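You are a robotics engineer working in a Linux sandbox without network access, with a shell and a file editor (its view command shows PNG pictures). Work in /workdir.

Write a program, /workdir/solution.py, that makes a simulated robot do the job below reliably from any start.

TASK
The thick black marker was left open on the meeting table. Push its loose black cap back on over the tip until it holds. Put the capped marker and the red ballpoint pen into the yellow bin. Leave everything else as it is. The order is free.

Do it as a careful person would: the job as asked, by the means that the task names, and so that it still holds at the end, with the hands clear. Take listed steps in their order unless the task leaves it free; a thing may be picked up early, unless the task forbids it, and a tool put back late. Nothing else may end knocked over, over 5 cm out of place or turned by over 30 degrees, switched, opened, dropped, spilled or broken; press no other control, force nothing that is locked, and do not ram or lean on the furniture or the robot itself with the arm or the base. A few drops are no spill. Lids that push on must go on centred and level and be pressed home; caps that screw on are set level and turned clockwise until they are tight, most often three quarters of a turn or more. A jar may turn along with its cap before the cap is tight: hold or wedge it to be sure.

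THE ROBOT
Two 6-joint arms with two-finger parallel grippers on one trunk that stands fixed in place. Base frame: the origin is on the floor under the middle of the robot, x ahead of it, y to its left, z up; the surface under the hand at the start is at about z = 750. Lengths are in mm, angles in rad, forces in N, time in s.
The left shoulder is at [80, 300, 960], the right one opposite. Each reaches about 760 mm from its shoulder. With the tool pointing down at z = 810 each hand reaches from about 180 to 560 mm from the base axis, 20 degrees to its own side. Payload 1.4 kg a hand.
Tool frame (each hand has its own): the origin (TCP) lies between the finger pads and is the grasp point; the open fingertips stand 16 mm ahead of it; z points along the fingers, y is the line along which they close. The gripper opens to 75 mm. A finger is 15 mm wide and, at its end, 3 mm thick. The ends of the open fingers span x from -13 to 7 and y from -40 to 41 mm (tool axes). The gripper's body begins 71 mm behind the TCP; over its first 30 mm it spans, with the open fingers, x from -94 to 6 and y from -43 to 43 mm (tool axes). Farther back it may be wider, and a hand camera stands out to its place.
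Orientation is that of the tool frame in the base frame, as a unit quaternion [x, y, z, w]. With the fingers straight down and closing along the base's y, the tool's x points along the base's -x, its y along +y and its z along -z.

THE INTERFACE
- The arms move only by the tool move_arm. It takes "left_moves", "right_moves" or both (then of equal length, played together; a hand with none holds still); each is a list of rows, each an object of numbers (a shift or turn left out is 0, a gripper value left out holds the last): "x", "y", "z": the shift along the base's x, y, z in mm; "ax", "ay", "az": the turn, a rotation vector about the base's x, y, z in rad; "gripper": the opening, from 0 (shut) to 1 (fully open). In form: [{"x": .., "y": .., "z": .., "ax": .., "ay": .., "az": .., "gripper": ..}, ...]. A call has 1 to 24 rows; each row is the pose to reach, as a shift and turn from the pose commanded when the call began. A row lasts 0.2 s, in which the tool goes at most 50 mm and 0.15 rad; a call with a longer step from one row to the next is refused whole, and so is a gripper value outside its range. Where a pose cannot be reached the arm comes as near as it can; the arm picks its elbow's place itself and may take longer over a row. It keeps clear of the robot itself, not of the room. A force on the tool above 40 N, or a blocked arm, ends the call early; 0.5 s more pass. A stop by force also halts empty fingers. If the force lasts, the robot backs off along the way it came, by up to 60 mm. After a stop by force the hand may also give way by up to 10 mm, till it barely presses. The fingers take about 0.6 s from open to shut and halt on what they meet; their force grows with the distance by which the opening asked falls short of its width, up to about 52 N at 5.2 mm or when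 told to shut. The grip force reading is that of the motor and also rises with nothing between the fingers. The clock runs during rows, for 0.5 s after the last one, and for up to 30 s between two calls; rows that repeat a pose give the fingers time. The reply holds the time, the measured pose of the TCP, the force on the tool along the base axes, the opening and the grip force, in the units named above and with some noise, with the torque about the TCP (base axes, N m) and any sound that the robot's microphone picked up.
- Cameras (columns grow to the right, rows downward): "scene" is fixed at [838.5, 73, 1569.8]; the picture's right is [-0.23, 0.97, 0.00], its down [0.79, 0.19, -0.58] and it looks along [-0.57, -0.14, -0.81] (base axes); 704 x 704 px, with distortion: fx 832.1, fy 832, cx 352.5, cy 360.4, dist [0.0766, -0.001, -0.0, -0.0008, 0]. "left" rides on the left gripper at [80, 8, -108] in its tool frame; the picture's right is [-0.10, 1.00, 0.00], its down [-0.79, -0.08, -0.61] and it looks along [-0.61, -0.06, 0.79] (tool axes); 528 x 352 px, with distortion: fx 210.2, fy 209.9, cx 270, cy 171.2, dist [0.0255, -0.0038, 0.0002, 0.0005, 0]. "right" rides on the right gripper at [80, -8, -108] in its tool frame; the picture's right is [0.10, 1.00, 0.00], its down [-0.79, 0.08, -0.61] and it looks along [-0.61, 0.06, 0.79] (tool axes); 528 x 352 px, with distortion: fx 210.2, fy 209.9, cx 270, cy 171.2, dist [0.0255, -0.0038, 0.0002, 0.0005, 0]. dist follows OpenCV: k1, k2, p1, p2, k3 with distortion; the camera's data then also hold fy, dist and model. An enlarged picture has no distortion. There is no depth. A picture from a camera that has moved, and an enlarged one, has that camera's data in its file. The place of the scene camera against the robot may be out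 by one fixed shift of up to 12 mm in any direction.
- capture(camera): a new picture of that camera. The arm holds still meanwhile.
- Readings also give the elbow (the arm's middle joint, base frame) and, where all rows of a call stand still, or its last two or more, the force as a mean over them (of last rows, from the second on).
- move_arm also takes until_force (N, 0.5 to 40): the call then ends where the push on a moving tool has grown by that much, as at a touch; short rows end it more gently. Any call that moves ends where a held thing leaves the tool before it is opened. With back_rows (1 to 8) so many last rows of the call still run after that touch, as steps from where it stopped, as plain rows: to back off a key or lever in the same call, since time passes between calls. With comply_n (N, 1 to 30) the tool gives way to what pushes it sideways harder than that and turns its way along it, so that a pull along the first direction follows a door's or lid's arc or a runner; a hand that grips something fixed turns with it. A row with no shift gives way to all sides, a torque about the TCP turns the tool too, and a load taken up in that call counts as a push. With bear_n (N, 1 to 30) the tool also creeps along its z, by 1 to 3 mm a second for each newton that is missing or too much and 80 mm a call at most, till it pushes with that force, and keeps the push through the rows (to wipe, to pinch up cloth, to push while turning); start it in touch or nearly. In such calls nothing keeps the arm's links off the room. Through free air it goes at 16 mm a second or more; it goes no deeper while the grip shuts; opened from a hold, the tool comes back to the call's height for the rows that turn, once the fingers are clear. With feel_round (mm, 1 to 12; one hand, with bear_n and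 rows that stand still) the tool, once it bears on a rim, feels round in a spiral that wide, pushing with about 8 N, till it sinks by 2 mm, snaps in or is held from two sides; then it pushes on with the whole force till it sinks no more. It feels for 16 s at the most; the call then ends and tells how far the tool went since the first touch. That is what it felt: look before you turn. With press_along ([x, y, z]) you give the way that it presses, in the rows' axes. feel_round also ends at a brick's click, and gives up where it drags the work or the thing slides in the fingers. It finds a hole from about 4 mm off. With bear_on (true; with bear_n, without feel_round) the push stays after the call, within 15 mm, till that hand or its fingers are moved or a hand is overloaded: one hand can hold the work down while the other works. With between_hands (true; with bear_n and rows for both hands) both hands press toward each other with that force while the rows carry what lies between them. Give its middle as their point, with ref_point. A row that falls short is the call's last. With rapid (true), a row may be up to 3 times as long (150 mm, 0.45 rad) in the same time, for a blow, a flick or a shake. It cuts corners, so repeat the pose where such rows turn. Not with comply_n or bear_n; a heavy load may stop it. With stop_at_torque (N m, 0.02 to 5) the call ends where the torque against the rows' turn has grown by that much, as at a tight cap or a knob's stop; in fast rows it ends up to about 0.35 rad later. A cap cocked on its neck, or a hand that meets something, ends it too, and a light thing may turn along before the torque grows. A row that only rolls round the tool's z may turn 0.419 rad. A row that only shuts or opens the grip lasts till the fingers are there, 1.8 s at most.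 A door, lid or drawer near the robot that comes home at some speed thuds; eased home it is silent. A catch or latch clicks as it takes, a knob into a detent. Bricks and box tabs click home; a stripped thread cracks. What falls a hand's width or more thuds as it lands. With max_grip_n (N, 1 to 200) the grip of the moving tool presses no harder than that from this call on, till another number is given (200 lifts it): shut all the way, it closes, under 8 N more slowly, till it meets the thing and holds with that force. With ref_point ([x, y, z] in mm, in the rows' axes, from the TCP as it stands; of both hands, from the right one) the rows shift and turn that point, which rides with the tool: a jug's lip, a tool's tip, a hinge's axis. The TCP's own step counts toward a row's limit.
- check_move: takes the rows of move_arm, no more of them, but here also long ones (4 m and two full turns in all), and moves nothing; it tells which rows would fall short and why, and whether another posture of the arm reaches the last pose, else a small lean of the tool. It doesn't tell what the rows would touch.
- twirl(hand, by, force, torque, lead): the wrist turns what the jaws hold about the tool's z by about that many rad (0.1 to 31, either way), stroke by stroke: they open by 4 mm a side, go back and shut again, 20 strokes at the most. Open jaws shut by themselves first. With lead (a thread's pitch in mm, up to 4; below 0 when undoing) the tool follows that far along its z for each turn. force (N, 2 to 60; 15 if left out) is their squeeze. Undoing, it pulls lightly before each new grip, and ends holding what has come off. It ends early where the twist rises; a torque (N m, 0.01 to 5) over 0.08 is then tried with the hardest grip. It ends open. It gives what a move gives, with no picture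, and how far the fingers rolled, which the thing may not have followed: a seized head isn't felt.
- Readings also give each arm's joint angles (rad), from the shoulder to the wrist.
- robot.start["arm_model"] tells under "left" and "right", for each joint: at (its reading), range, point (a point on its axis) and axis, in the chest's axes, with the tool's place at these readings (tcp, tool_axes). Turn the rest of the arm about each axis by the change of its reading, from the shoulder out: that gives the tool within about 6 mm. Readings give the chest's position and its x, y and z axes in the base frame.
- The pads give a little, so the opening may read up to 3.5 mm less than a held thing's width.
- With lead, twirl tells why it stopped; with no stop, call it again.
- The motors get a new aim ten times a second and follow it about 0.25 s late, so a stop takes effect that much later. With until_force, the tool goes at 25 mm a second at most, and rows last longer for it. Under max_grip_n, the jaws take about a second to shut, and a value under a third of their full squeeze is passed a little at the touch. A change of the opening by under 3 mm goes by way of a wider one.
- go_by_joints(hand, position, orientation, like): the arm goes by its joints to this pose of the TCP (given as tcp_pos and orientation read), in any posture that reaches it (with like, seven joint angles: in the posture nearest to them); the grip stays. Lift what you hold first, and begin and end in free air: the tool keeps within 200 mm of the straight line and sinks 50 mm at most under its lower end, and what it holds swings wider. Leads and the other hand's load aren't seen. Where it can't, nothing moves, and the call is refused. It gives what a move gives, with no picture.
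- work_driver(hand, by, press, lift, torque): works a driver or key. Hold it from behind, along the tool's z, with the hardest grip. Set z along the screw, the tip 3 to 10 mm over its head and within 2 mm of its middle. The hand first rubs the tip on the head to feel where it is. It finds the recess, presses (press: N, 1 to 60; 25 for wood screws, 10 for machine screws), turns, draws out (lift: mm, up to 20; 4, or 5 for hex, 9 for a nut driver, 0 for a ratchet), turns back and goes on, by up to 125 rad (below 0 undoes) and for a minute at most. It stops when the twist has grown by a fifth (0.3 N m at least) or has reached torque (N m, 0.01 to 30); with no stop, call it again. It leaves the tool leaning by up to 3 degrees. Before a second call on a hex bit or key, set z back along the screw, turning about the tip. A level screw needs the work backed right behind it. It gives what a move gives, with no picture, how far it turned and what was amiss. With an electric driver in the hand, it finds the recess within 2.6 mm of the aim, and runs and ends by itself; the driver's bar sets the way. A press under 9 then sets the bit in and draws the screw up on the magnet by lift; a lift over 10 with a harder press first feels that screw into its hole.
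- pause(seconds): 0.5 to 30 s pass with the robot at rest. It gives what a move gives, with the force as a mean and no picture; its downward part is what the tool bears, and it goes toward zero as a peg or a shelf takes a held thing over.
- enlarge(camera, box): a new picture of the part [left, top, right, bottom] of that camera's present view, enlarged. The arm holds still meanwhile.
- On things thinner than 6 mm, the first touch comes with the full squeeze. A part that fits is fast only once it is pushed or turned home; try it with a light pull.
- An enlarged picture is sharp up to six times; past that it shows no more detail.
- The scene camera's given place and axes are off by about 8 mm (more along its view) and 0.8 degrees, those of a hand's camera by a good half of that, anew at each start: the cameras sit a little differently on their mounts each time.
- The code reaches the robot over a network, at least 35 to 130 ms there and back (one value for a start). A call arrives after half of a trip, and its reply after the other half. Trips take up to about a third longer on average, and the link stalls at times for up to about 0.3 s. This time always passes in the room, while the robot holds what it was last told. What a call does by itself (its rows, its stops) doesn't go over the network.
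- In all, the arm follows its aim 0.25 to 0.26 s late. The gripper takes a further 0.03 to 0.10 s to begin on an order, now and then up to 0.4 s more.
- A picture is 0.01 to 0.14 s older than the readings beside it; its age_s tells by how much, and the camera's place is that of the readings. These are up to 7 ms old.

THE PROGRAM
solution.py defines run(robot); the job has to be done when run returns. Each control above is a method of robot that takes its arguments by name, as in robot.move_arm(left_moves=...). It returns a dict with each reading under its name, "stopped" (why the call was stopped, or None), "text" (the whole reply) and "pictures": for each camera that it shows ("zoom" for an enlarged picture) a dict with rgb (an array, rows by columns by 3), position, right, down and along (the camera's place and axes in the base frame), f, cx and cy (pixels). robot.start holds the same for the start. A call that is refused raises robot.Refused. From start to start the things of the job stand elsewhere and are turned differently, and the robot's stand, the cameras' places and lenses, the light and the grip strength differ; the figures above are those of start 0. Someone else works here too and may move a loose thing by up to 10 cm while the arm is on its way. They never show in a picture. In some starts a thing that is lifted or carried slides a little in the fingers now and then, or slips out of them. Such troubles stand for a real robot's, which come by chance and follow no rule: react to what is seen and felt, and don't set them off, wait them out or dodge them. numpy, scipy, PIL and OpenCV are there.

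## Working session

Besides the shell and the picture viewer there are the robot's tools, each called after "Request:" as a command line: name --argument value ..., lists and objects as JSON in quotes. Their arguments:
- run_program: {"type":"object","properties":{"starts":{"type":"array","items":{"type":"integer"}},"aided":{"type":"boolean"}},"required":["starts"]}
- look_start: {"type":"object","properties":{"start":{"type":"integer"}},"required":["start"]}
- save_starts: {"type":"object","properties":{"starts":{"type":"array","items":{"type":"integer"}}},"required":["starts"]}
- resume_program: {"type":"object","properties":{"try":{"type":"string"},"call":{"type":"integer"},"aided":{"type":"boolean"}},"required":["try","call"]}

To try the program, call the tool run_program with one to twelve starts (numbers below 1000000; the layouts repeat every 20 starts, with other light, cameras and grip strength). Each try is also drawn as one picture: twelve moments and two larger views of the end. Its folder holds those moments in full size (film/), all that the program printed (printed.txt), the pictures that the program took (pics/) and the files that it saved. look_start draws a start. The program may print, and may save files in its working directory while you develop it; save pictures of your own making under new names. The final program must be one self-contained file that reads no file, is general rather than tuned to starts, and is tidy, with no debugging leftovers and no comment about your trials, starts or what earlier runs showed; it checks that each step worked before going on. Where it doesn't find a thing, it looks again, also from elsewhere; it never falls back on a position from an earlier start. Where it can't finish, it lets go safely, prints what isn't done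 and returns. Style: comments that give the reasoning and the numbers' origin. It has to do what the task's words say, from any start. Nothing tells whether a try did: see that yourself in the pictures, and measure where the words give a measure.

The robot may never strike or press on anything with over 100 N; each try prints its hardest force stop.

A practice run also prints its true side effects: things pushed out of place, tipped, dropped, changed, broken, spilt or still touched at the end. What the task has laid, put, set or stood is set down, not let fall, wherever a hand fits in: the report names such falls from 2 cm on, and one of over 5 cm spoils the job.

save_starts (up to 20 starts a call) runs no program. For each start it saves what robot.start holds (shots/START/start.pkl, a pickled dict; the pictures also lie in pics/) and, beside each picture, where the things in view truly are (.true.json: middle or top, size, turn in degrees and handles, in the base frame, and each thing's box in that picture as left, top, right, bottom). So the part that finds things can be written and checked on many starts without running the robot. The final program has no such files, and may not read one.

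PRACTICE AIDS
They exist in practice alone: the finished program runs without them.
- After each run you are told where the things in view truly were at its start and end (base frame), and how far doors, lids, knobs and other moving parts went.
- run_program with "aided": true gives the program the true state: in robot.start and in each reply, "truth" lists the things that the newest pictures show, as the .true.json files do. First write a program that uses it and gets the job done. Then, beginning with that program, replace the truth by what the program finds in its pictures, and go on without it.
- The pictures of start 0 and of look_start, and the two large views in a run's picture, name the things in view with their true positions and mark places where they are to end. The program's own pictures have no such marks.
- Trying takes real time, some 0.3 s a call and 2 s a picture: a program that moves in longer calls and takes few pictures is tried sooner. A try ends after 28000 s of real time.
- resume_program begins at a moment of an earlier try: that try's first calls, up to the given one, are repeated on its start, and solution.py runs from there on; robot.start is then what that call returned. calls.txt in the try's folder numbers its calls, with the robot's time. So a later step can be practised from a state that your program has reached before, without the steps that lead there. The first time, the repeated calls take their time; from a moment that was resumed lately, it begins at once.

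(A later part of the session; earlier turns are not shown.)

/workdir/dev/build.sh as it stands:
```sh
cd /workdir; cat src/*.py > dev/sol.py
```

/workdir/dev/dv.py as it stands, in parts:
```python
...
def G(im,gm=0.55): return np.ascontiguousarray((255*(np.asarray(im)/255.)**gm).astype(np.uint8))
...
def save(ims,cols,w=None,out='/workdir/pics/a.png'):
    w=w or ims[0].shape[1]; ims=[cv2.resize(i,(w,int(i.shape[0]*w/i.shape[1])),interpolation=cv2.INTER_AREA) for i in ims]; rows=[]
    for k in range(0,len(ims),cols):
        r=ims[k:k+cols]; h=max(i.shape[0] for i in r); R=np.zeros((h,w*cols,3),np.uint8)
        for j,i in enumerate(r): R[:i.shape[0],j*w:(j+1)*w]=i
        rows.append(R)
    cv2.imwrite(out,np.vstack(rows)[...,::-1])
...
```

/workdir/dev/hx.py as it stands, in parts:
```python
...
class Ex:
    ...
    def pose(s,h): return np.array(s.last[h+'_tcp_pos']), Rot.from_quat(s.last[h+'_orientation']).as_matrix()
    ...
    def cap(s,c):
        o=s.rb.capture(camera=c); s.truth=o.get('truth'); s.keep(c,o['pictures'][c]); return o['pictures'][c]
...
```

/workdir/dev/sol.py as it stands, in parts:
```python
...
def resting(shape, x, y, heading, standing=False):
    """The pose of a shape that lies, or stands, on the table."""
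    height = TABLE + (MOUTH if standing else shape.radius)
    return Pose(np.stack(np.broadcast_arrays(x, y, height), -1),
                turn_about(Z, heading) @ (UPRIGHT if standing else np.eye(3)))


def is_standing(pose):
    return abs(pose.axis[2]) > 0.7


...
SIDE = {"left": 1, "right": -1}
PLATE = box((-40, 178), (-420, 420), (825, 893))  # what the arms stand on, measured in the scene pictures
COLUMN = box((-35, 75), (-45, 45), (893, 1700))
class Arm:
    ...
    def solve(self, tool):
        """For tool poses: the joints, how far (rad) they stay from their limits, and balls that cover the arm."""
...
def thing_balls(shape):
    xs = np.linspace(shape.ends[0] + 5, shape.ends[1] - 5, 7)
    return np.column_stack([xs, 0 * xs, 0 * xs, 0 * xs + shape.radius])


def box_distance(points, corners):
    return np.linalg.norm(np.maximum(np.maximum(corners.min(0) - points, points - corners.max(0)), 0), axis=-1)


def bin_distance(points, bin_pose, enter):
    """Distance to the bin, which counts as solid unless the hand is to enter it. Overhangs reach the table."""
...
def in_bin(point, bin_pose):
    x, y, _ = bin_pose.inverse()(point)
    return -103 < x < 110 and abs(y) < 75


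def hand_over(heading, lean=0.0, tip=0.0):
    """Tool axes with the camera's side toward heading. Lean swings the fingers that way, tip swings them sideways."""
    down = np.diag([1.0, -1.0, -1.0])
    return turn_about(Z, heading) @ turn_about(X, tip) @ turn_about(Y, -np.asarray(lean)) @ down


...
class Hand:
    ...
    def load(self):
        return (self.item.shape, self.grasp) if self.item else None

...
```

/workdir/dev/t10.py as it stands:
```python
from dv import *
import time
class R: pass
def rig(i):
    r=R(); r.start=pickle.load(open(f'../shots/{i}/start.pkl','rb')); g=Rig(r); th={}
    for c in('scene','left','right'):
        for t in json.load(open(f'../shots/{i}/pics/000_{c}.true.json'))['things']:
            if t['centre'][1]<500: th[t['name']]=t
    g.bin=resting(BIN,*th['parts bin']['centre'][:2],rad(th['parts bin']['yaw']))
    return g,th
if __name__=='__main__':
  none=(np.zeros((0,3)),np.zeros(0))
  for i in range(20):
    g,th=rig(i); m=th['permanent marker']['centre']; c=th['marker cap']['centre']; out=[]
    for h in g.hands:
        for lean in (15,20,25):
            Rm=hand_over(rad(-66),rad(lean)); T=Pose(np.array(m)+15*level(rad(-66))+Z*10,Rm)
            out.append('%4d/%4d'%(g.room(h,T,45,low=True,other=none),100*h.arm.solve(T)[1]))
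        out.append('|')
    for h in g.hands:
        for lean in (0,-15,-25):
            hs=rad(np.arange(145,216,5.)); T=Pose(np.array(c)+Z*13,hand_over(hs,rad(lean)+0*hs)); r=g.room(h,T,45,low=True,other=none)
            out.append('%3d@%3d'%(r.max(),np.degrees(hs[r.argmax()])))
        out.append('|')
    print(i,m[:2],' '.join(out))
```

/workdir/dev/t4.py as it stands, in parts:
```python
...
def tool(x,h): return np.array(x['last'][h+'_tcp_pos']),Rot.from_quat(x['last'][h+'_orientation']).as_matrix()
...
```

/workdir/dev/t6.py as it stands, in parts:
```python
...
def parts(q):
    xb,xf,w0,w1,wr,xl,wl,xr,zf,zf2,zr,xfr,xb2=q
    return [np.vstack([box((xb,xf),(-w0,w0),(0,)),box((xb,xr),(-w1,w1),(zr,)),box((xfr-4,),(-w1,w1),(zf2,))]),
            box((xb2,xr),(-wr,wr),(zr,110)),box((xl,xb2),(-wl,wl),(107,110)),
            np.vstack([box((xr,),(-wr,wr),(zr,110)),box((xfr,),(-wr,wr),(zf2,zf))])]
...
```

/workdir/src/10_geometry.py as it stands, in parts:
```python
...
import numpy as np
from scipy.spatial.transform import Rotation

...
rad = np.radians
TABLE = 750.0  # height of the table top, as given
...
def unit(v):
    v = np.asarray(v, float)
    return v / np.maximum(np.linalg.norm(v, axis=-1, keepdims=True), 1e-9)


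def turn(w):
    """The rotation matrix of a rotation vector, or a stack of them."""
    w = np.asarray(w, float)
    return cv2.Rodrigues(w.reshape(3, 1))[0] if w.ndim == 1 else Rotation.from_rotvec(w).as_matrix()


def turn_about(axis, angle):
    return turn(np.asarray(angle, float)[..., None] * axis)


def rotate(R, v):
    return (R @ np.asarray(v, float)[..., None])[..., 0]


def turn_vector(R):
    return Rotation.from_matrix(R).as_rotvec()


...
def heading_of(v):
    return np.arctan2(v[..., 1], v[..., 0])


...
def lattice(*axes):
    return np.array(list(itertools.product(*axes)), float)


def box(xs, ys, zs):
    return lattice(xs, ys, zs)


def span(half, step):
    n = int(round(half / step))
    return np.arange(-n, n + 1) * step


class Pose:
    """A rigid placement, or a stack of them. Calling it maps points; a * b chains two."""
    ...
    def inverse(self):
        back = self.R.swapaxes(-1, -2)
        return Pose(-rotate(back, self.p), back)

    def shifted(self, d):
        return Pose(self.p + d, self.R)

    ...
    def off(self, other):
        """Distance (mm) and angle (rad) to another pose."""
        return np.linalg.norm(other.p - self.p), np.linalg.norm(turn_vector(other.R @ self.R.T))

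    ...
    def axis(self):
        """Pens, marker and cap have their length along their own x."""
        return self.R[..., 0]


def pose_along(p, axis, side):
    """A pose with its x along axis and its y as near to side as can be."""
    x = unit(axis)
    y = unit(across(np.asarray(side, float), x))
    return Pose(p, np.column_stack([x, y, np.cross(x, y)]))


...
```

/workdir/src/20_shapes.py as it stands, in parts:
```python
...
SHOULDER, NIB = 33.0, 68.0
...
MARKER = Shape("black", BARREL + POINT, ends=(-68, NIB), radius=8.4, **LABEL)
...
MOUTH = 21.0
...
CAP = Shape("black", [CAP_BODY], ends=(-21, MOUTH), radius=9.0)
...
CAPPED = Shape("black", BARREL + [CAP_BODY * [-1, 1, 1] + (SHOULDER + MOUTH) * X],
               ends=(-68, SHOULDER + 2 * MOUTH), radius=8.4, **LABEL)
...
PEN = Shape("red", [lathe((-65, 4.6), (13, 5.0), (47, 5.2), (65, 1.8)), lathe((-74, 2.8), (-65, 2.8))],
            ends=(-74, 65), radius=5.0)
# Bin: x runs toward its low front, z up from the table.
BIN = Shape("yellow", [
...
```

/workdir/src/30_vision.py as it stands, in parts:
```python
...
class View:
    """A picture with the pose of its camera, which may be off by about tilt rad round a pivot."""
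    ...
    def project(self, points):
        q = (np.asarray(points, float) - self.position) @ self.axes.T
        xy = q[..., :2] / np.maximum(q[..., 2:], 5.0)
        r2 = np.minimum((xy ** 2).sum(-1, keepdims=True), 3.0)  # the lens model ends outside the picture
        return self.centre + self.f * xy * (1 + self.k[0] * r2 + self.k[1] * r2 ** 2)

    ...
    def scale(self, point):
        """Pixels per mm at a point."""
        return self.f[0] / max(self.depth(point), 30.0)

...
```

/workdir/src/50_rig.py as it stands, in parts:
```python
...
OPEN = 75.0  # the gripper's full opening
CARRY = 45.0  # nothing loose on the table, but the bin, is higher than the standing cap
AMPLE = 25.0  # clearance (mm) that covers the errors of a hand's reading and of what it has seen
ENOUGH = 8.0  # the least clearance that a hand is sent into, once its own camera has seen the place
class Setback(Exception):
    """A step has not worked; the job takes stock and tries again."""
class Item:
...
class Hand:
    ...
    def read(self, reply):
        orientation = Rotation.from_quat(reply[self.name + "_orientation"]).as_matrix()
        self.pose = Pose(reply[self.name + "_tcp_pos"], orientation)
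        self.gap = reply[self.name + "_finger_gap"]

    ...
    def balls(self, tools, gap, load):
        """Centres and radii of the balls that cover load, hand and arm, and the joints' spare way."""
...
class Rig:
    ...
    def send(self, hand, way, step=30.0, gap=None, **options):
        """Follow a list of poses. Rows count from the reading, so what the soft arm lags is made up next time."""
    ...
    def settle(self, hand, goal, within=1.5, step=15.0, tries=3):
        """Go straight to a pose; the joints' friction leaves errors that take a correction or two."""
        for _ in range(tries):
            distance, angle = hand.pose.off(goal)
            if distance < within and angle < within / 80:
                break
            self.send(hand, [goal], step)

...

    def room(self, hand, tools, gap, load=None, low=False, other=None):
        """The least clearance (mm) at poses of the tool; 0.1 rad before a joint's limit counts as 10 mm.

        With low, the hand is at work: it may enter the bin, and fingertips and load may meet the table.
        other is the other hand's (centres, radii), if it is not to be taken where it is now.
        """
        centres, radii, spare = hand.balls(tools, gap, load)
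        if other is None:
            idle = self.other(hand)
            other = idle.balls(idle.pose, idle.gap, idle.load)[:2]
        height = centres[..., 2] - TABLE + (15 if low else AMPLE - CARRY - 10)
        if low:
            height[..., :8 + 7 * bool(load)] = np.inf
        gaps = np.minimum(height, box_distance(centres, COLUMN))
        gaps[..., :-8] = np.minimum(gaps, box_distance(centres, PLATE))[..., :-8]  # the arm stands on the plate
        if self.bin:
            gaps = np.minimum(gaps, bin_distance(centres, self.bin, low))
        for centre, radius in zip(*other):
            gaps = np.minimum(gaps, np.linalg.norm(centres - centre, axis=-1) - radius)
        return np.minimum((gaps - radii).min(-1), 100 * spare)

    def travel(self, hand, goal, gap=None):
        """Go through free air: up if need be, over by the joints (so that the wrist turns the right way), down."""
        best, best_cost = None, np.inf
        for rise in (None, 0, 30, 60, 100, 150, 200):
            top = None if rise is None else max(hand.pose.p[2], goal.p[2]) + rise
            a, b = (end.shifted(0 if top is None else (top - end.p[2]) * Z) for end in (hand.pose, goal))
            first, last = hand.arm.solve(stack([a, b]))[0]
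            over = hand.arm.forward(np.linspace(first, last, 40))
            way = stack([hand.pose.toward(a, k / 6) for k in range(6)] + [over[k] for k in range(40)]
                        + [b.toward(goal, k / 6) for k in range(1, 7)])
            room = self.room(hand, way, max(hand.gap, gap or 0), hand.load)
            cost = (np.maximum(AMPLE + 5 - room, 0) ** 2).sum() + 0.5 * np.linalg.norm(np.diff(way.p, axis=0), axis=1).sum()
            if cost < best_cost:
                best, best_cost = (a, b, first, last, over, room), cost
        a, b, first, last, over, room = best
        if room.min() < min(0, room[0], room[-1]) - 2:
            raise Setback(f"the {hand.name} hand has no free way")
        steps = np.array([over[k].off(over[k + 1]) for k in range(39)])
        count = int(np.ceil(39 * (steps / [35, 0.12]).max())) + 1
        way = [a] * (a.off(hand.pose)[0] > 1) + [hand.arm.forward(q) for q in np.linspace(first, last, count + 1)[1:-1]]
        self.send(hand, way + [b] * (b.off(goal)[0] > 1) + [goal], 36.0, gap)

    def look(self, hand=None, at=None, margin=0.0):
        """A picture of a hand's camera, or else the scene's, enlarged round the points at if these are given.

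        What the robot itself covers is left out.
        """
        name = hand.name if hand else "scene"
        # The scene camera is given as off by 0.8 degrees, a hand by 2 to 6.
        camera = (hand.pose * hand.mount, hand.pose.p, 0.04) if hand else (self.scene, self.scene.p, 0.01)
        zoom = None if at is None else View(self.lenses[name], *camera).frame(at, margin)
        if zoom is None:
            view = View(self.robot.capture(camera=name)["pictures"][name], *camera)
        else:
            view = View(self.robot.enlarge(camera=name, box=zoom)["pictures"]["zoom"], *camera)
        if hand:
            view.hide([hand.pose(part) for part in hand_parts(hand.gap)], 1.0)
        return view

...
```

```bash
cd /workdir; python3 - <<'E'
p='src/50_rig.py'; s=open(p).read()
a=s.index("    def room(self"); b=s.index("    def travel(self")
s=s[:a]+'''    def room(self, hand, tools, gap, load=None, low=False, other=None):
        """The least clearance (mm) at poses of the tool; 0.1 rad before a joint's limit counts as 10 mm.

        With low, the hand is at work: it may enter the bin, and fingertips and load may meet the table.
        other is the other hand's (centres, radii), if that is not to be taken as parked.
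        """
        centres, radii, spare = hand.balls(tools, gap, load)
        height = centres[..., 2] - TABLE + (15 if low else AMPLE - CARRY)
        if low:
            height[..., :8 + 7 * bool(load)] = np.inf
        gaps = np.minimum(height, box_distance(centres, COLUMN))
        gaps[..., :-8] = np.minimum(gaps, box_distance(centres, PLATE))[..., :-8]  # the arm stands on the plate
        if self.bin:
            gaps = np.minimum(gaps, bin_distance(centres, self.bin, low))
        idle = self.other(hand)
        others, other_radii = idle.balls(idle.home, OPEN, None)[:2] if other is None else other
        if len(others):
            near = box_distance(centres, others) < radii + other_radii.max() + 2 * AMPLE
            gaps[near] = np.minimum(gaps[near], (cdist(centres[near], others) - other_radii).min(1, initial=np.inf))
        return np.minimum((gaps - radii).min(-1), 100 * spare)

'''+s[b:]
s=s.replace('''        best, best_cost = None, np.inf
''','''        idle = self.other(hand)
        other = idle.balls(idle.pose, idle.gap, idle.load)[:2]
        best, best_cost = None, np.inf
''').replace("max(hand.gap, gap or 0), hand.load)","max(hand.gap, gap or 0), hand.load, other=other)")
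s=s.replace('''    def look(self, hand=None''','''    def park(self, hand):
        if hand.pose.off(hand.home)[0] > 20:
            self.travel(hand, hand.home)

    def touch_down(self, hand, goal):
        """Lower the hand till fingertips or load meet the ground, which is expected at goal."""
        self.settle(hand, goal.shifted(14 * Z), within=2.5, step=20.0)
        for depth in (8, 14, 20):
            aim = goal.shifted(-depth * Z)
            stopped = self.send(hand, [aim], 4.0, until_force=8)
            # The joints' friction can pass for a touch, so one counts only near the ground; and
            # on a soft arm a touch can pass unfelt, but then the hand stays behind its aim.
            if (hand.pose.p[2] < goal.p[2] + 9) if stopped else (hand.pose.p[2] > aim.p[2] + 4):
                return
        raise Setback(f"the {hand.name} hand did not meet the ground where it should")

    def look(self, hand=None''')
open(p,'w').write(s)
p='src/10_geometry.py'; s=open(p).read()
s=s.replace("from scipy.spatial.transform","from scipy.spatial.distance import cdist\nfrom scipy.spatial.transform")
open(p,'w').write(s)
E
cat > src/60_plans.py <<'E'


# ---------------------------------------------------------------- choosing grasps and places

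PAD = np.array([-2.0, 0, 8])  # the middle of the pads' ends, in tool axes
TIP_CORNERS = box((-9, 5), (0,), (16,))
SPREAD = 26.0  # how much wider than a thing the fingers come down on it
LET_GO = 14.0  # and how much wider they open to leave it
NOBODY = np.zeros((0, 3)), np.zeros(0)


class Option:
    """A way to hold a thing. limit is the clearance that it leaves later on, cost how unwelcome it is (mm)."""

    def __init__(self, hand, grasp, cost, limit=np.inf):
        self.hand, self.grasp, self.cost, self.limit = hand, grasp, cost, limit


def lying_grasp(shape, at, backward, lean):
    """A lying thing in tool axes, when the fingertips stand on the ground astride its place at."""
    R = hand_over(np.pi * backward, lean)
    return Pose(((at - R[0] @ PAD), 0, -(TIP_CORNERS @ R[2]).min() - shape.radius), R).inverse()


def standing_grasp(lean, roll):
    """The standing cap in tool axes: the pads cover its upper half, and 18 mm at its mouth stay in view."""
    return pose_along((0, 0, 13.5), (np.sin(lean), 0, np.cos(lean)), Y) * Pose(R=turn(roll * X))


def any_options(item, hands):
    if is_standing(item.pose):
        # Leaning gives the hand's own camera a side view of what comes up to the cap's mouth.
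        return [Option(hand, standing_grasp(rad(lean), roll), abs(lean - 20) / 5)
                for hand in hands for lean in (0, 10, 20, 30) for roll in np.arange(24) * np.pi / 12]
    return [Option(hand, lying_grasp(item.shape, at, backward, rad(lean)), abs(lean) / 10 + k)
            for hand in hands for k, at in enumerate(item.grips) for backward in (0, 1) for lean in (0, 12, 24, -15)]


def joining_options(item, hand):
    """Grasps that leave nib or mouth free, and on the side of the hand's camera."""
    if is_standing(item.pose):
        return any_options(item, [hand])
    return [Option(hand, lying_grasp(item.shape, item.grips[0], 0, rad(lean)), abs(lean - 22) / 3)
            for lean in (10, 16, 22, 28)]


def rise_for(rig, pose):
    """How far a hand has to come up from a thing to be in free air."""
    return 135.0 if in_bin(pose.p, rig.bin) else 55.0


def work_room(rig, hand, tools, gap, load, rise):
    """The clearance of a hand that comes straight down to these poses."""
    room = np.array(100 * np.minimum(hand.arm.solve(tools)[1], hand.arm.solve(tools.shifted(rise * Z))[1]), ndmin=1)
    tools, fair = Pose(tools.p.reshape(-1, 3), tools.R.reshape(-1, 3, 3)), room > 0
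    if fair.any():
        for height in (0, rise):
            room[fair] = np.minimum(room[fair], rig.room(hand, tools[fair].shifted(height * Z), gap, load, low=True))
    return room


def option_room(rig, item, option, poses, rise):
    gap = 2 * item.shape.radius + SPREAD
    return np.minimum(work_room(rig, option.hand, poses * option.grasp.inverse(), gap, None, rise), option.limit)


def best_option(rig, item, options):
    """The option that suits the item where it lies, and its clearance."""
    rooms = np.array([option_room(rig, item, each, item.pose, rise_for(rig, item.pose))[0] for each in options])
    effort = [each.cost + 0.004 * np.linalg.norm(item.pose.p - each.hand.home.p) for each in options]
    best = np.argmax(np.minimum(rooms, AMPLE) + 0.05 * np.minimum(rooms, 60) + 20 * (rooms >= ENOUGH) - effort)
    return options[best], rooms[best]


def place_in_bin(rig, hand, item, grasp, others):
    """The best pose for a held thing on the bin's floor, and the clearance there."""
    x, y, heading, tip = lattice(np.arange(-40, 30, 15), span(36, 12), np.arange(24) * np.pi / 12, rad([-12, 0, 12])).T
    poses = rig.bin * Pose(np.column_stack([x, y, 0 * x + BIN_FLOOR + item.shape.radius]),
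                           turn_about(Z, heading) @ turn_about(X, tip))
    body = poses(thing_balls(item.shape)[:, :3])
    fits = bin_distance(body, rig.bin, True).min(1) > item.shape.radius + 10
    poses, body, tip = poses[fits], body[fits], tip[fits]
    tools = poses * grasp.inverse()
    room = work_room(rig, hand, tools, 2 * item.shape.radius + LET_GO, (item.shape, grasp), 135.0)
    # The first thing goes to one side, so that the second finds room beside it.
    taken = np.vstack([each.pose(thing_balls(each.shape)[:, :3]) for each in others] or [rig.bin([-9, 0, 8])])
    apart = cdist(body.reshape(-1, 3), taken).min(1).reshape(len(body), -1).min(1)
    merit = np.minimum(room, 20) + 0.4 * np.minimum(apart, 35) - 8 * np.abs(tip) + 20 * (room >= ENOUGH)
    best = np.argmax(merit - 0.01 * np.linalg.norm(tools.p - hand.pose.p, axis=1)
                     - np.linalg.norm(turn_vector(tools.R @ hand.pose.R.T), axis=1))
    return poses[best], room[best]


def place_on_table(rig, hand, clutter, options):
    """A free place on the table for what a hand holds, from which one of the options can take it."""
    item, standing = hand.item, is_standing(hand.item.pose)
    x, y, heading = lattice(np.arange(290, 470, 30), span(240, 40), np.arange(18) * np.pi / 9).T
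    poses = resting(item.shape, x, y, heading, standing)
    body = poses(thing_balls(item.shape)[:, :3])
    free = np.minimum(bin_distance(body, rig.bin, False) - 15, box_distance(body * [1, 1, 0], PLATE * [1, 1, 0]) - 30)
    free = np.minimum(free, cdist(body.reshape(-1, 3), clutter).min(1, initial=99).reshape(free.shape)).min(1)
    poses, free = poses[free > 20], free[free > 20]
    if not len(free):
        raise Setback(f"there is no free place for the {item.name}")
    tools = poses * hand.grasp.inverse()
    room = work_room(rig, hand, tools, 2 * item.shape.radius + LET_GO, None, 55.0)
    if options:
        room = np.minimum(room, np.max([option_room(rig, item, each, poses, 55.0) - each.cost for each in options], 0))
    merit = np.minimum(room, 40) + 0.4 * np.minimum(free, 60) - 0.04 * np.linalg.norm(tools.p - hand.pose.p, axis=1)
    return poses[np.argmax(merit - 2 * np.linalg.norm(turn_vector(tools.R @ hand.pose.R.T), axis=1))]


def outlook(rig, hands, place, distance):
    """The hand and pose from which a place is seen most nearly from above, over the fingertips."""
    heading, lean, more = lattice(np.arange(24) * np.pi / 12, rad([0, 15, 30, 45]), (0, 50, 100)).T
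    R = hand_over(heading, lean)
    tools = Pose(place - rotate(R, np.column_stack([0 * more + 20, 0 * more, distance + more])), R)
    best = []
    for hand in hands:
        slant = np.arccos(unit((tools * hand.mount).p - place)[:, 2])
        merit = (np.minimum(rig.room(hand, tools, OPEN), AMPLE + 10) - 25 * slant - 0.05 * more
                 - 0.01 * np.linalg.norm(tools.p - hand.home.p, axis=1)
                 - 2 * np.linalg.norm(turn_vector(R @ hand.pose.R.T), axis=1))
        best.append((merit.max(), hand, tools[merit.argmax()]))
    return max(best, key=lambda each: each[0])[1:]


def meeting_pose(rig, holder, capper, shunned):
    """Poses of the two tools in which nib and mouth face each other, 35 mm short of the seat.

    Each camera is exact only across the plane that holds it and its own hand's part, so the two planes
    must be about square to each other. Both cameras need the table behind the black parts.
    """
    x, y, z, heading, slope = lattice((290, 330, 370), span(120, 60), (850, 880, 915, 960),
                                      -SIDE[holder.name] * np.pi / 2 + span(1.2, 0.3), rad([-10, 5, 20, 35, 50])).T
    frames = Pose(np.column_stack([x, y, z]), turn_about(Z, heading) @ turn_about(Y, -slope))
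    rolls = Pose(R=turn_about(X, np.arange(18) * np.pi / 9))
    tools, merits, planes = [], [], []
    for hand, seat in ((holder, Pose(-NIB * X)), (capper, Pose(MOUTH * X, turn(np.pi * Z)))):
        around = rolls * seat * hand.grasp.inverse()
        poses = frames[:, None] * around
        sight = unit(frames.p[:, None] - (poses * hand.mount).p)
        behind = frames.p[:, None] + sight * ((z - TABLE)[:, None] / np.maximum(-sight[..., 2], 0.01))[..., None]
        merit = (-0.3 * np.maximum(270 - behind[..., 0], 0) - 40 * np.maximum(sight[..., 2] + 0.6, 0)
                 - 0.1 * np.maximum(np.linalg.norm(behind - (380, 0, TABLE), axis=-1) - 250, 0))
        spare = hand.arm.solve(poses)[1]
        fair = (spare > 0.15) & (merit > -40)
        room = rig.room(hand, poses[fair], hand.gap, hand.load, other=NOBODY)
        merit[fair] += np.minimum(room, AMPLE + 5) + 10 * np.minimum(spare[fair], 0.6) - 100 * (room < ENOUGH + 7)
        tools.append(poses)
        merits.append(np.where(fair, merit, -np.inf))
        planes.append(unit((around * hand.mount).p[:, 1:]))
    askew = np.abs(planes[0] @ planes[1].T)
    merit = merits[0][:, :, None] + merits[1][:, None] - np.where(askew < 0.45, 15 * askew, np.inf)
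    merit -= 0.06 * (z - TABLE)[:, None, None]  # what slips should not fall far
    for frame in shunned:
        merit -= 15 * (np.linalg.norm(frames.p + 100 * frames.axis - frame(100 * X), axis=1) < 70)[:, None, None]
    for best in np.argsort(-merit, axis=None)[:300]:
        n, i, j = np.unravel_index(best, merit.shape)
        other = holder.balls(tools[0][n, i], holder.gap, None)[:2]
        way = tools[1][n, j].shifted(np.array([[-35], [0], [60]]) * frames.axis[n])
        if merit[n, i, j] > -100 and rig.room(capper, way, 45.0, other=other).min() > ENOUGH:
            return frames[n], tools[0][n, i], tools[1][n, j]
    raise Setback("the hands cannot meet")
E
sed -i 's/^# Bin: x runs toward its low front, z up from the table./# Bin: x runs toward its low front, z up from the table.\nBIN_FLOOR = 3.0/' src/20_shapes.py
bash dev/build.sh; cd dev; cat > t11.py <<'E'
from t10 import *
def desc(T):
    z=T.R[:,2]; return '%s hd%4d lean%3d'%(T.p.round().astype(int),np.degrees(heading_of(T.R[:,0])),np.degrees(np.arccos(-z[2])))
for i in range(20):
    g,th=rig(i); L,Rr=g.hands; t0=time.time()
    pen=Item('pen',PEN,(12,-2,28)); mk=Item('marker',MARKER,(14,)); cap=Item('cap',CAP,(-6,)); cd=Item('cd',CAPPED,(14,-5))
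    pen.pose=resting(PEN,*th['ballpoint pen']['centre'][:2],rad(19.5)); mk.pose=resting(MARKER,*th['permanent marker']['centre'][:2],rad(-66)); cap.pose=resting(CAP,*th['marker cap']['centre'][:2],0,True)
    ops=any_options(pen,g.hands); o,r=best_option(g,pen,ops); print(i,'bin',g.bin.p[:2],int(np.degrees(heading_of(g.bin.axis))),'pen',o.hand.name,desc(pen.pose*o.grasp.inverse()),'%d'%r,end=' ')
    pl=[int(place_in_bin(g,Rr,pen,lying_grasp(PEN,12,0,rad(l)),[])[1]) for l in (0,12,24)]; print('place',pl,'%.1fs'%(time.time()-t0),end=' ')
    pl=[[int(place_in_bin(g,h,cd,lying_grasp(CAPPED,14,0,rad(l)),[])[1]) for l in (0,22)] for h in g.hands]; print('marker',pl)
    o,r=best_option(g,cap,joining_options(cap,Rr)); print('    cap',desc(cap.pose*o.grasp.inverse()),'%d'%r,end=' ')
    if i in(0,2,7,9,10,16):
        L.item,L.grasp,L.gap=mk,lying_grasp(MARKER,14,0,rad(22)),16; Rr.item,Rr.grasp,Rr.gap=cap,o.grasp,17; t0=time.time()
        F,a,b=meeting_pose(g,L,Rr,[]); print('meet',F.p,F.axis.round(2),desc(a),desc(b),'%.1fs'%(time.time()-t0),L.arm.solve(a)[0].round(1),Rr.arm.solve(b)[0].round(1),end='')
    print()
E
python3 t11.py
```

```text
0 bin [564.   4.] -98 pen right [ 433 -184  766] hd-160 lean  0 27 place [-4, 0, 5] 0.1s marker [[0, 0], [-5, 3]]
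    cap [348 -53 784] hd-135 lean 19 57 Traceback (most recent call last):
  File "/workdir/dev/t11.py", line 14, in <module>
    F,a,b=meeting_pose(g,L,Rr,[]); print('meet',F.p,F.axis.round(2),desc(a),desc(b),'%.1fs'%(time.time()-t0),L.arm.solve(a)[0].round(1),Rr.arm.solve(b)[0].round(1),end='')
          ~~~~~~~~~~~~^^^^^^^^^^^
  File "/workdir/dev/sol.py", line 1065, in meeting_pose
    spare = hand.arm.solve(poses)[1]
            ~~~~~~~~~~~~~~^^^^^^^
  File "/workdir/dev/sol.py", line 628, in solve
    back = turn_about(swivel_axis, -swivel)
  File "/workdir/dev/sol.py", line 27, in turn_about
    return turn(np.asarray(angle, float)[..., None] * axis)
  File "/workdir/dev/sol.py", line 23, in turn
    return cv2.Rodrigues(w.reshape(3, 1))[0] if w.ndim == 1 else Rotation.from_rotvec(w).as_matrix()
                                                                 ~~~~~~~~~~~~~~~~~~~~^^^
  File "scipy/spatial/transform/_rotation.pyx", line 1280, in scipy.spatial.transform._rotation.Rotation.from_rotvec
ValueError: Expected `rot_vec` to have shape (3,) or (N, 3), got (2700, 18, 3)
```

```bash
cd /workdir; python3 - <<'E'
p='src/10_geometry.py'; s=open(p).read()
s=s.replace('''    return cv2.Rodrigues(w.reshape(3, 1))[0] if w.ndim == 1 else Rotation.from_rotvec(w).as_matrix()
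''','''    if w.ndim == 1:
        return cv2.Rodrigues(w.reshape(3, 1))[0]
    return Rotation.from_rotvec(w.reshape(-1, 3)).as_matrix().reshape(w.shape + (3,))
''')
open(p,'w').write(s)
E
bash dev/build.sh; cd dev; cat > t12.py <<'E'
from t10 import *
g,th=rig(0); h=g.hands[1]
print(h.arm.range.round(2).tolist(), h.arm.points.round().tolist(), h.arm.tool.p, h.arm.wrist)
# reach limit along own direction for leans
for lean in (-30,-20,0,10,20,30,45):
  out=[]
  for z in (768,830,900):
    d=np.arange(300,800,5.); T=Pose(np.column_stack([80+d,-300+0*d,z+0*d]),hand_over(np.pi,-rad(lean))); sp=h.arm.solve(T)[1]
    out.append((int(d[sp>0].max()),int(d[sp>.1].max()),int(d[sp>.2].max())))
  print('fingers outward by',lean,out)
for i in range(20):
    g,th=rig(i); print(i,g.bin.p[:2],int(np.degrees(heading_of(g.bin.axis))),[int(np.linalg.norm(g.bin.p[:2]-(80,s*300))) for s in(1,-1)],end=' ')
    for sh,at in((PEN,12),(CAPPED,14)):
      it=Item('x',sh,())
      for h in g.hands:
        print(h.name[0],[int(place_in_bin(g,h,it,lying_grasp(sh,at,0,rad(l)),[])[1]) for l in (-30,-20,-10,0,22)],end=' ')
    print()
E
python3 t12.py
```

```text
[[-2.58, 3.02], [-1.54, 2.06], [0.03, 3.05], [-1.54, 1.54], [0.03, 3.11], [-2.06, 2.06]] [[60.0, -300.0, 919.0], [80.0, -300.0, 960.0], [199.0, -299.0, 1196.0], [441.0, -298.0, 1125.0], [481.0, -298.0, 1051.0], [441.0, -298.0, 1016.0]] [ 397.6 -299.5  884.4] [ 441.21901625 -298.08873804 1050.71032617]Traceback (most recent call last):
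  File "/workdir/dev/t12.py", line 9, in <module>
    out.append((int(d[sp>0].max()),int(d[sp>.1].max()),int(d[sp>.2].max())))
                                                           ~~~~~~~~~~~~^^
    return umr_maximum(a, axis, None, out, keepdims, initial, where)
ValueError: zero-size array to reduction operation maximum which has no identity
```

```bash
cd /workdir/dev; sed -i 's/d\[sp>0\].max()/d[sp>0].max(initial=0)/; s/d\[sp>.1\].max()/d[sp>.1].max(initial=0)/; s/d\[sp>.2\].max()/d[sp>.2].max(initial=0)/' t12.py; python3 t12.py
```

```text
[[-2.58, 3.02], [-1.54, 2.06], [0.03, 3.05], [-1.54, 1.54], [0.03, 3.11], [-2.06, 2.06]] [[60.0, -300.0, 919.0], [80.0, -300.0, 960.0], [199.0, -299.0, 1196.0], [441.0, -298.0, 1125.0], [481.0, -298.0, 1051.0], [441.0, -298.0, 1016.0]] [ 397.6 -299.5  884.4] [ 441.21901625 -298.08873804 1050.71032617]
fingers outward by -30 [(330, 315, 0), (305, 0, 0), (0, 0, 0)]
fingers outward by -20 [(380, 370, 355), (360, 340, 315), (310, 0, 0)]
fingers outward by 0 [(465, 460, 450), (460, 450, 440), (430, 420, 400)]
fingers outward by 10 [(510, 500, 495), (500, 490, 485), (480, 470, 460)]
fingers outward by 20 [(550, 545, 535), (540, 535, 525), (520, 515, 505)]
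fingers outward by 30 [(595, 585, 580), (585, 580, 570), (565, 560, 550)]
fingers outward by 45 [(650, 645, 635), (645, 640, 630), (635, 625, 615)]
0 [564.   4.] -98 [567, 571] l [-3, -5, -1, -2, -1] r [15, -1, -1, -4, 4] l [0, -2, -5, 0, 0] r [9, -1, -13, -5, 3] 
1 [601. -35.] 9 [619, 584] l [-1, -14, -47, -45, -3] r [0, -4, -9, -12, -2] l [-4, -27, -60, -56, -2] r [-5, -2, -25, -18, -4] 
2 [ 567. -110.] 88 [636, 522] l [-3, -46, -74, -77, -10] r [-2, 0, 4, 10, -1] l [-24, -56, -86, -69, -8] r [-4, -4, -2, 1, -2] 
3 [ 617. -105.] 4 [672, 571] l [-32, -76, -109, -107, -33] r [0, -2, -6, -1, 0] l [-47, -89, -123, -119, -34] r [-4, 0, -11, -3, -7] 
4 [591. -94.] -93 [645, 550] l [-2, -41, -70, -72, -11] r [16, -3, -1, -7, 12] l [-25, -53, -80, -74, -13] r [10, 4, 0, -7, 12] 
5 [ 631. -134.] 83 [701, 575] l [-82, -120, -149, -151, -71] r [-2, -1, 0, -1, -7] l [-106, -133, -159, -143, -65] r [0, -1, 0, -9, -8] 
6 [581. -41.] 103 [606, 563] l [0, -14, -46, -48, 0] r [0, -1, 0, 0, -2] l [-1, -26, -59, -41, -1] r [-3, -2, 0, -3, -2] 
7 [542. -11.] 0 [556, 544] l [-2, 2, -2, -1, -8] r [0, 0, 4, 0, -3] l [0, 0, -5, -5, -8] r [-2, -1, 0, 0, -11] 
8 [ 620. -154.] 108 [705, 559] l [-93, -137, -175, -162, -82] r [-1, -4, -4, -2, -2] l [-107, -152, -182, -171, -71] r [0, -5, -1, -3, -4] 
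9 [489. -22.] -87 [520, 494] l [0, 0, 4, 3, -3] r [13, 16, 17, 15, 10] l [-5, -1, -5, -1, -4] r [10, 15, 15, 9, 10] 
10 [557.  -6.] -4 [566, 560] l [0, 0, -3, -4, 0] r [0, 2, 0, -1, -5] l [-1, -4, -13, 0, -1] r [-1, -1, -7, -1, -5] 
11 [532. -18.] -9 [552, 532] l [-1, 1, -1, -5, -2] r [0, 0, -1, -1, 0] l [-3, -3, -4, -5, 0] r [-4, -7, -7, 0, 0] 
12 [ 579. -124.] 74 [654, 529] l [-31, -63, -91, -91, -21] r [0, 0, -3, -3, -1] l [-50, -77, -99, -85, -17] r [0, -1, 3, 0, -1] 
13 [ 588. -139.] -93 [671, 532] l [-30, -73, -101, -104, -36] r [13, 11, 4, 1, 12] l [-52, -83, -112, -106, -36] r [10, 4, 3, 0, 12] 
14 [564. -99.] 6 [627, 524] l [0, -21, -52, -54, -9] r [0, 0, 2, 0, -8] l [-6, -32, -65, -60, -11] r [-10, 0, -1, 0, -12] 
15 [546. -59.] 23 [588, 524] l [-1, 0, -3, -4, -2] r [0, 0, 1, -5, -12] l [-4, -4, -12, -6, -3] r [-10, -2, -3, -4, -10] 
16 [576. -56.] -85 [610, 552] l [-2, -2, -31, -33, -2] r [13, -2, -4, -2, 8] l [-1, -13, -42, -37, -3] r [9, 2, -3, -2, 9] 
17 [509.  26.] -174 [509, 538] l [13, 14, 13, 3, 5] r [12, 14, 0, 3, 4] l [10, 13, 6, 0, -1] r [12, 13, -3, 0, 4] 
18 [558. -50.] 8 [592, 539] l [0, -3, -13, -15, -1] r [0, 0, 2, 3, 0] l [0, -6, -26, -26, -1] r [-10, 0, -9, 0, -8] 
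19 [492.  53.] -86 [480, 542] l [0, 6, 10, 10, 0] r [13, 14, 4, 3, 13] l [-2, 2, 10, 3, 1] r [10, 8, 3, 0, 1] 
```

```bash
cd /workdir/dev; cat > t13.py <<'E'
from dv import *
ims=[]
for run in('006_start4','006_start7'):
    log=pickle.load(open(f'../runs/{run}/log.pkl','rb'))
    for e in log[-3:]:
        p=e['pic']; cam=Pose(p['position'],np.column_stack([p[k] for k in('right','down','along')])); v=View(p,cam,cam.p,0.01)
        T=Pose(e['last']['left_tcp_pos'],Rotation.from_quat(e['last']['left_orientation']).as_matrix()); gap=e['last']['left_finger_gap']
        im=G(v.rgb,0.45); ims.append(im.copy())
        s=pickle.load(open('../shots/4/start.pkl','rb')); h=Hand('left',s)
        c,r,_=h.balls(T,gap,None)
        for cc,rr in zip(c,r): cv2.circle(im,tuple(int(x) for x in v.project(cc)),int(rr*v.scale(cc)),(255,0,0),1)
        ims.append(im)
save(ims[:6],2,704); save(ims[6:],2,704,'/workdir/pics/b.png')
E
python3 t13.py
```

```text
(no output)
```

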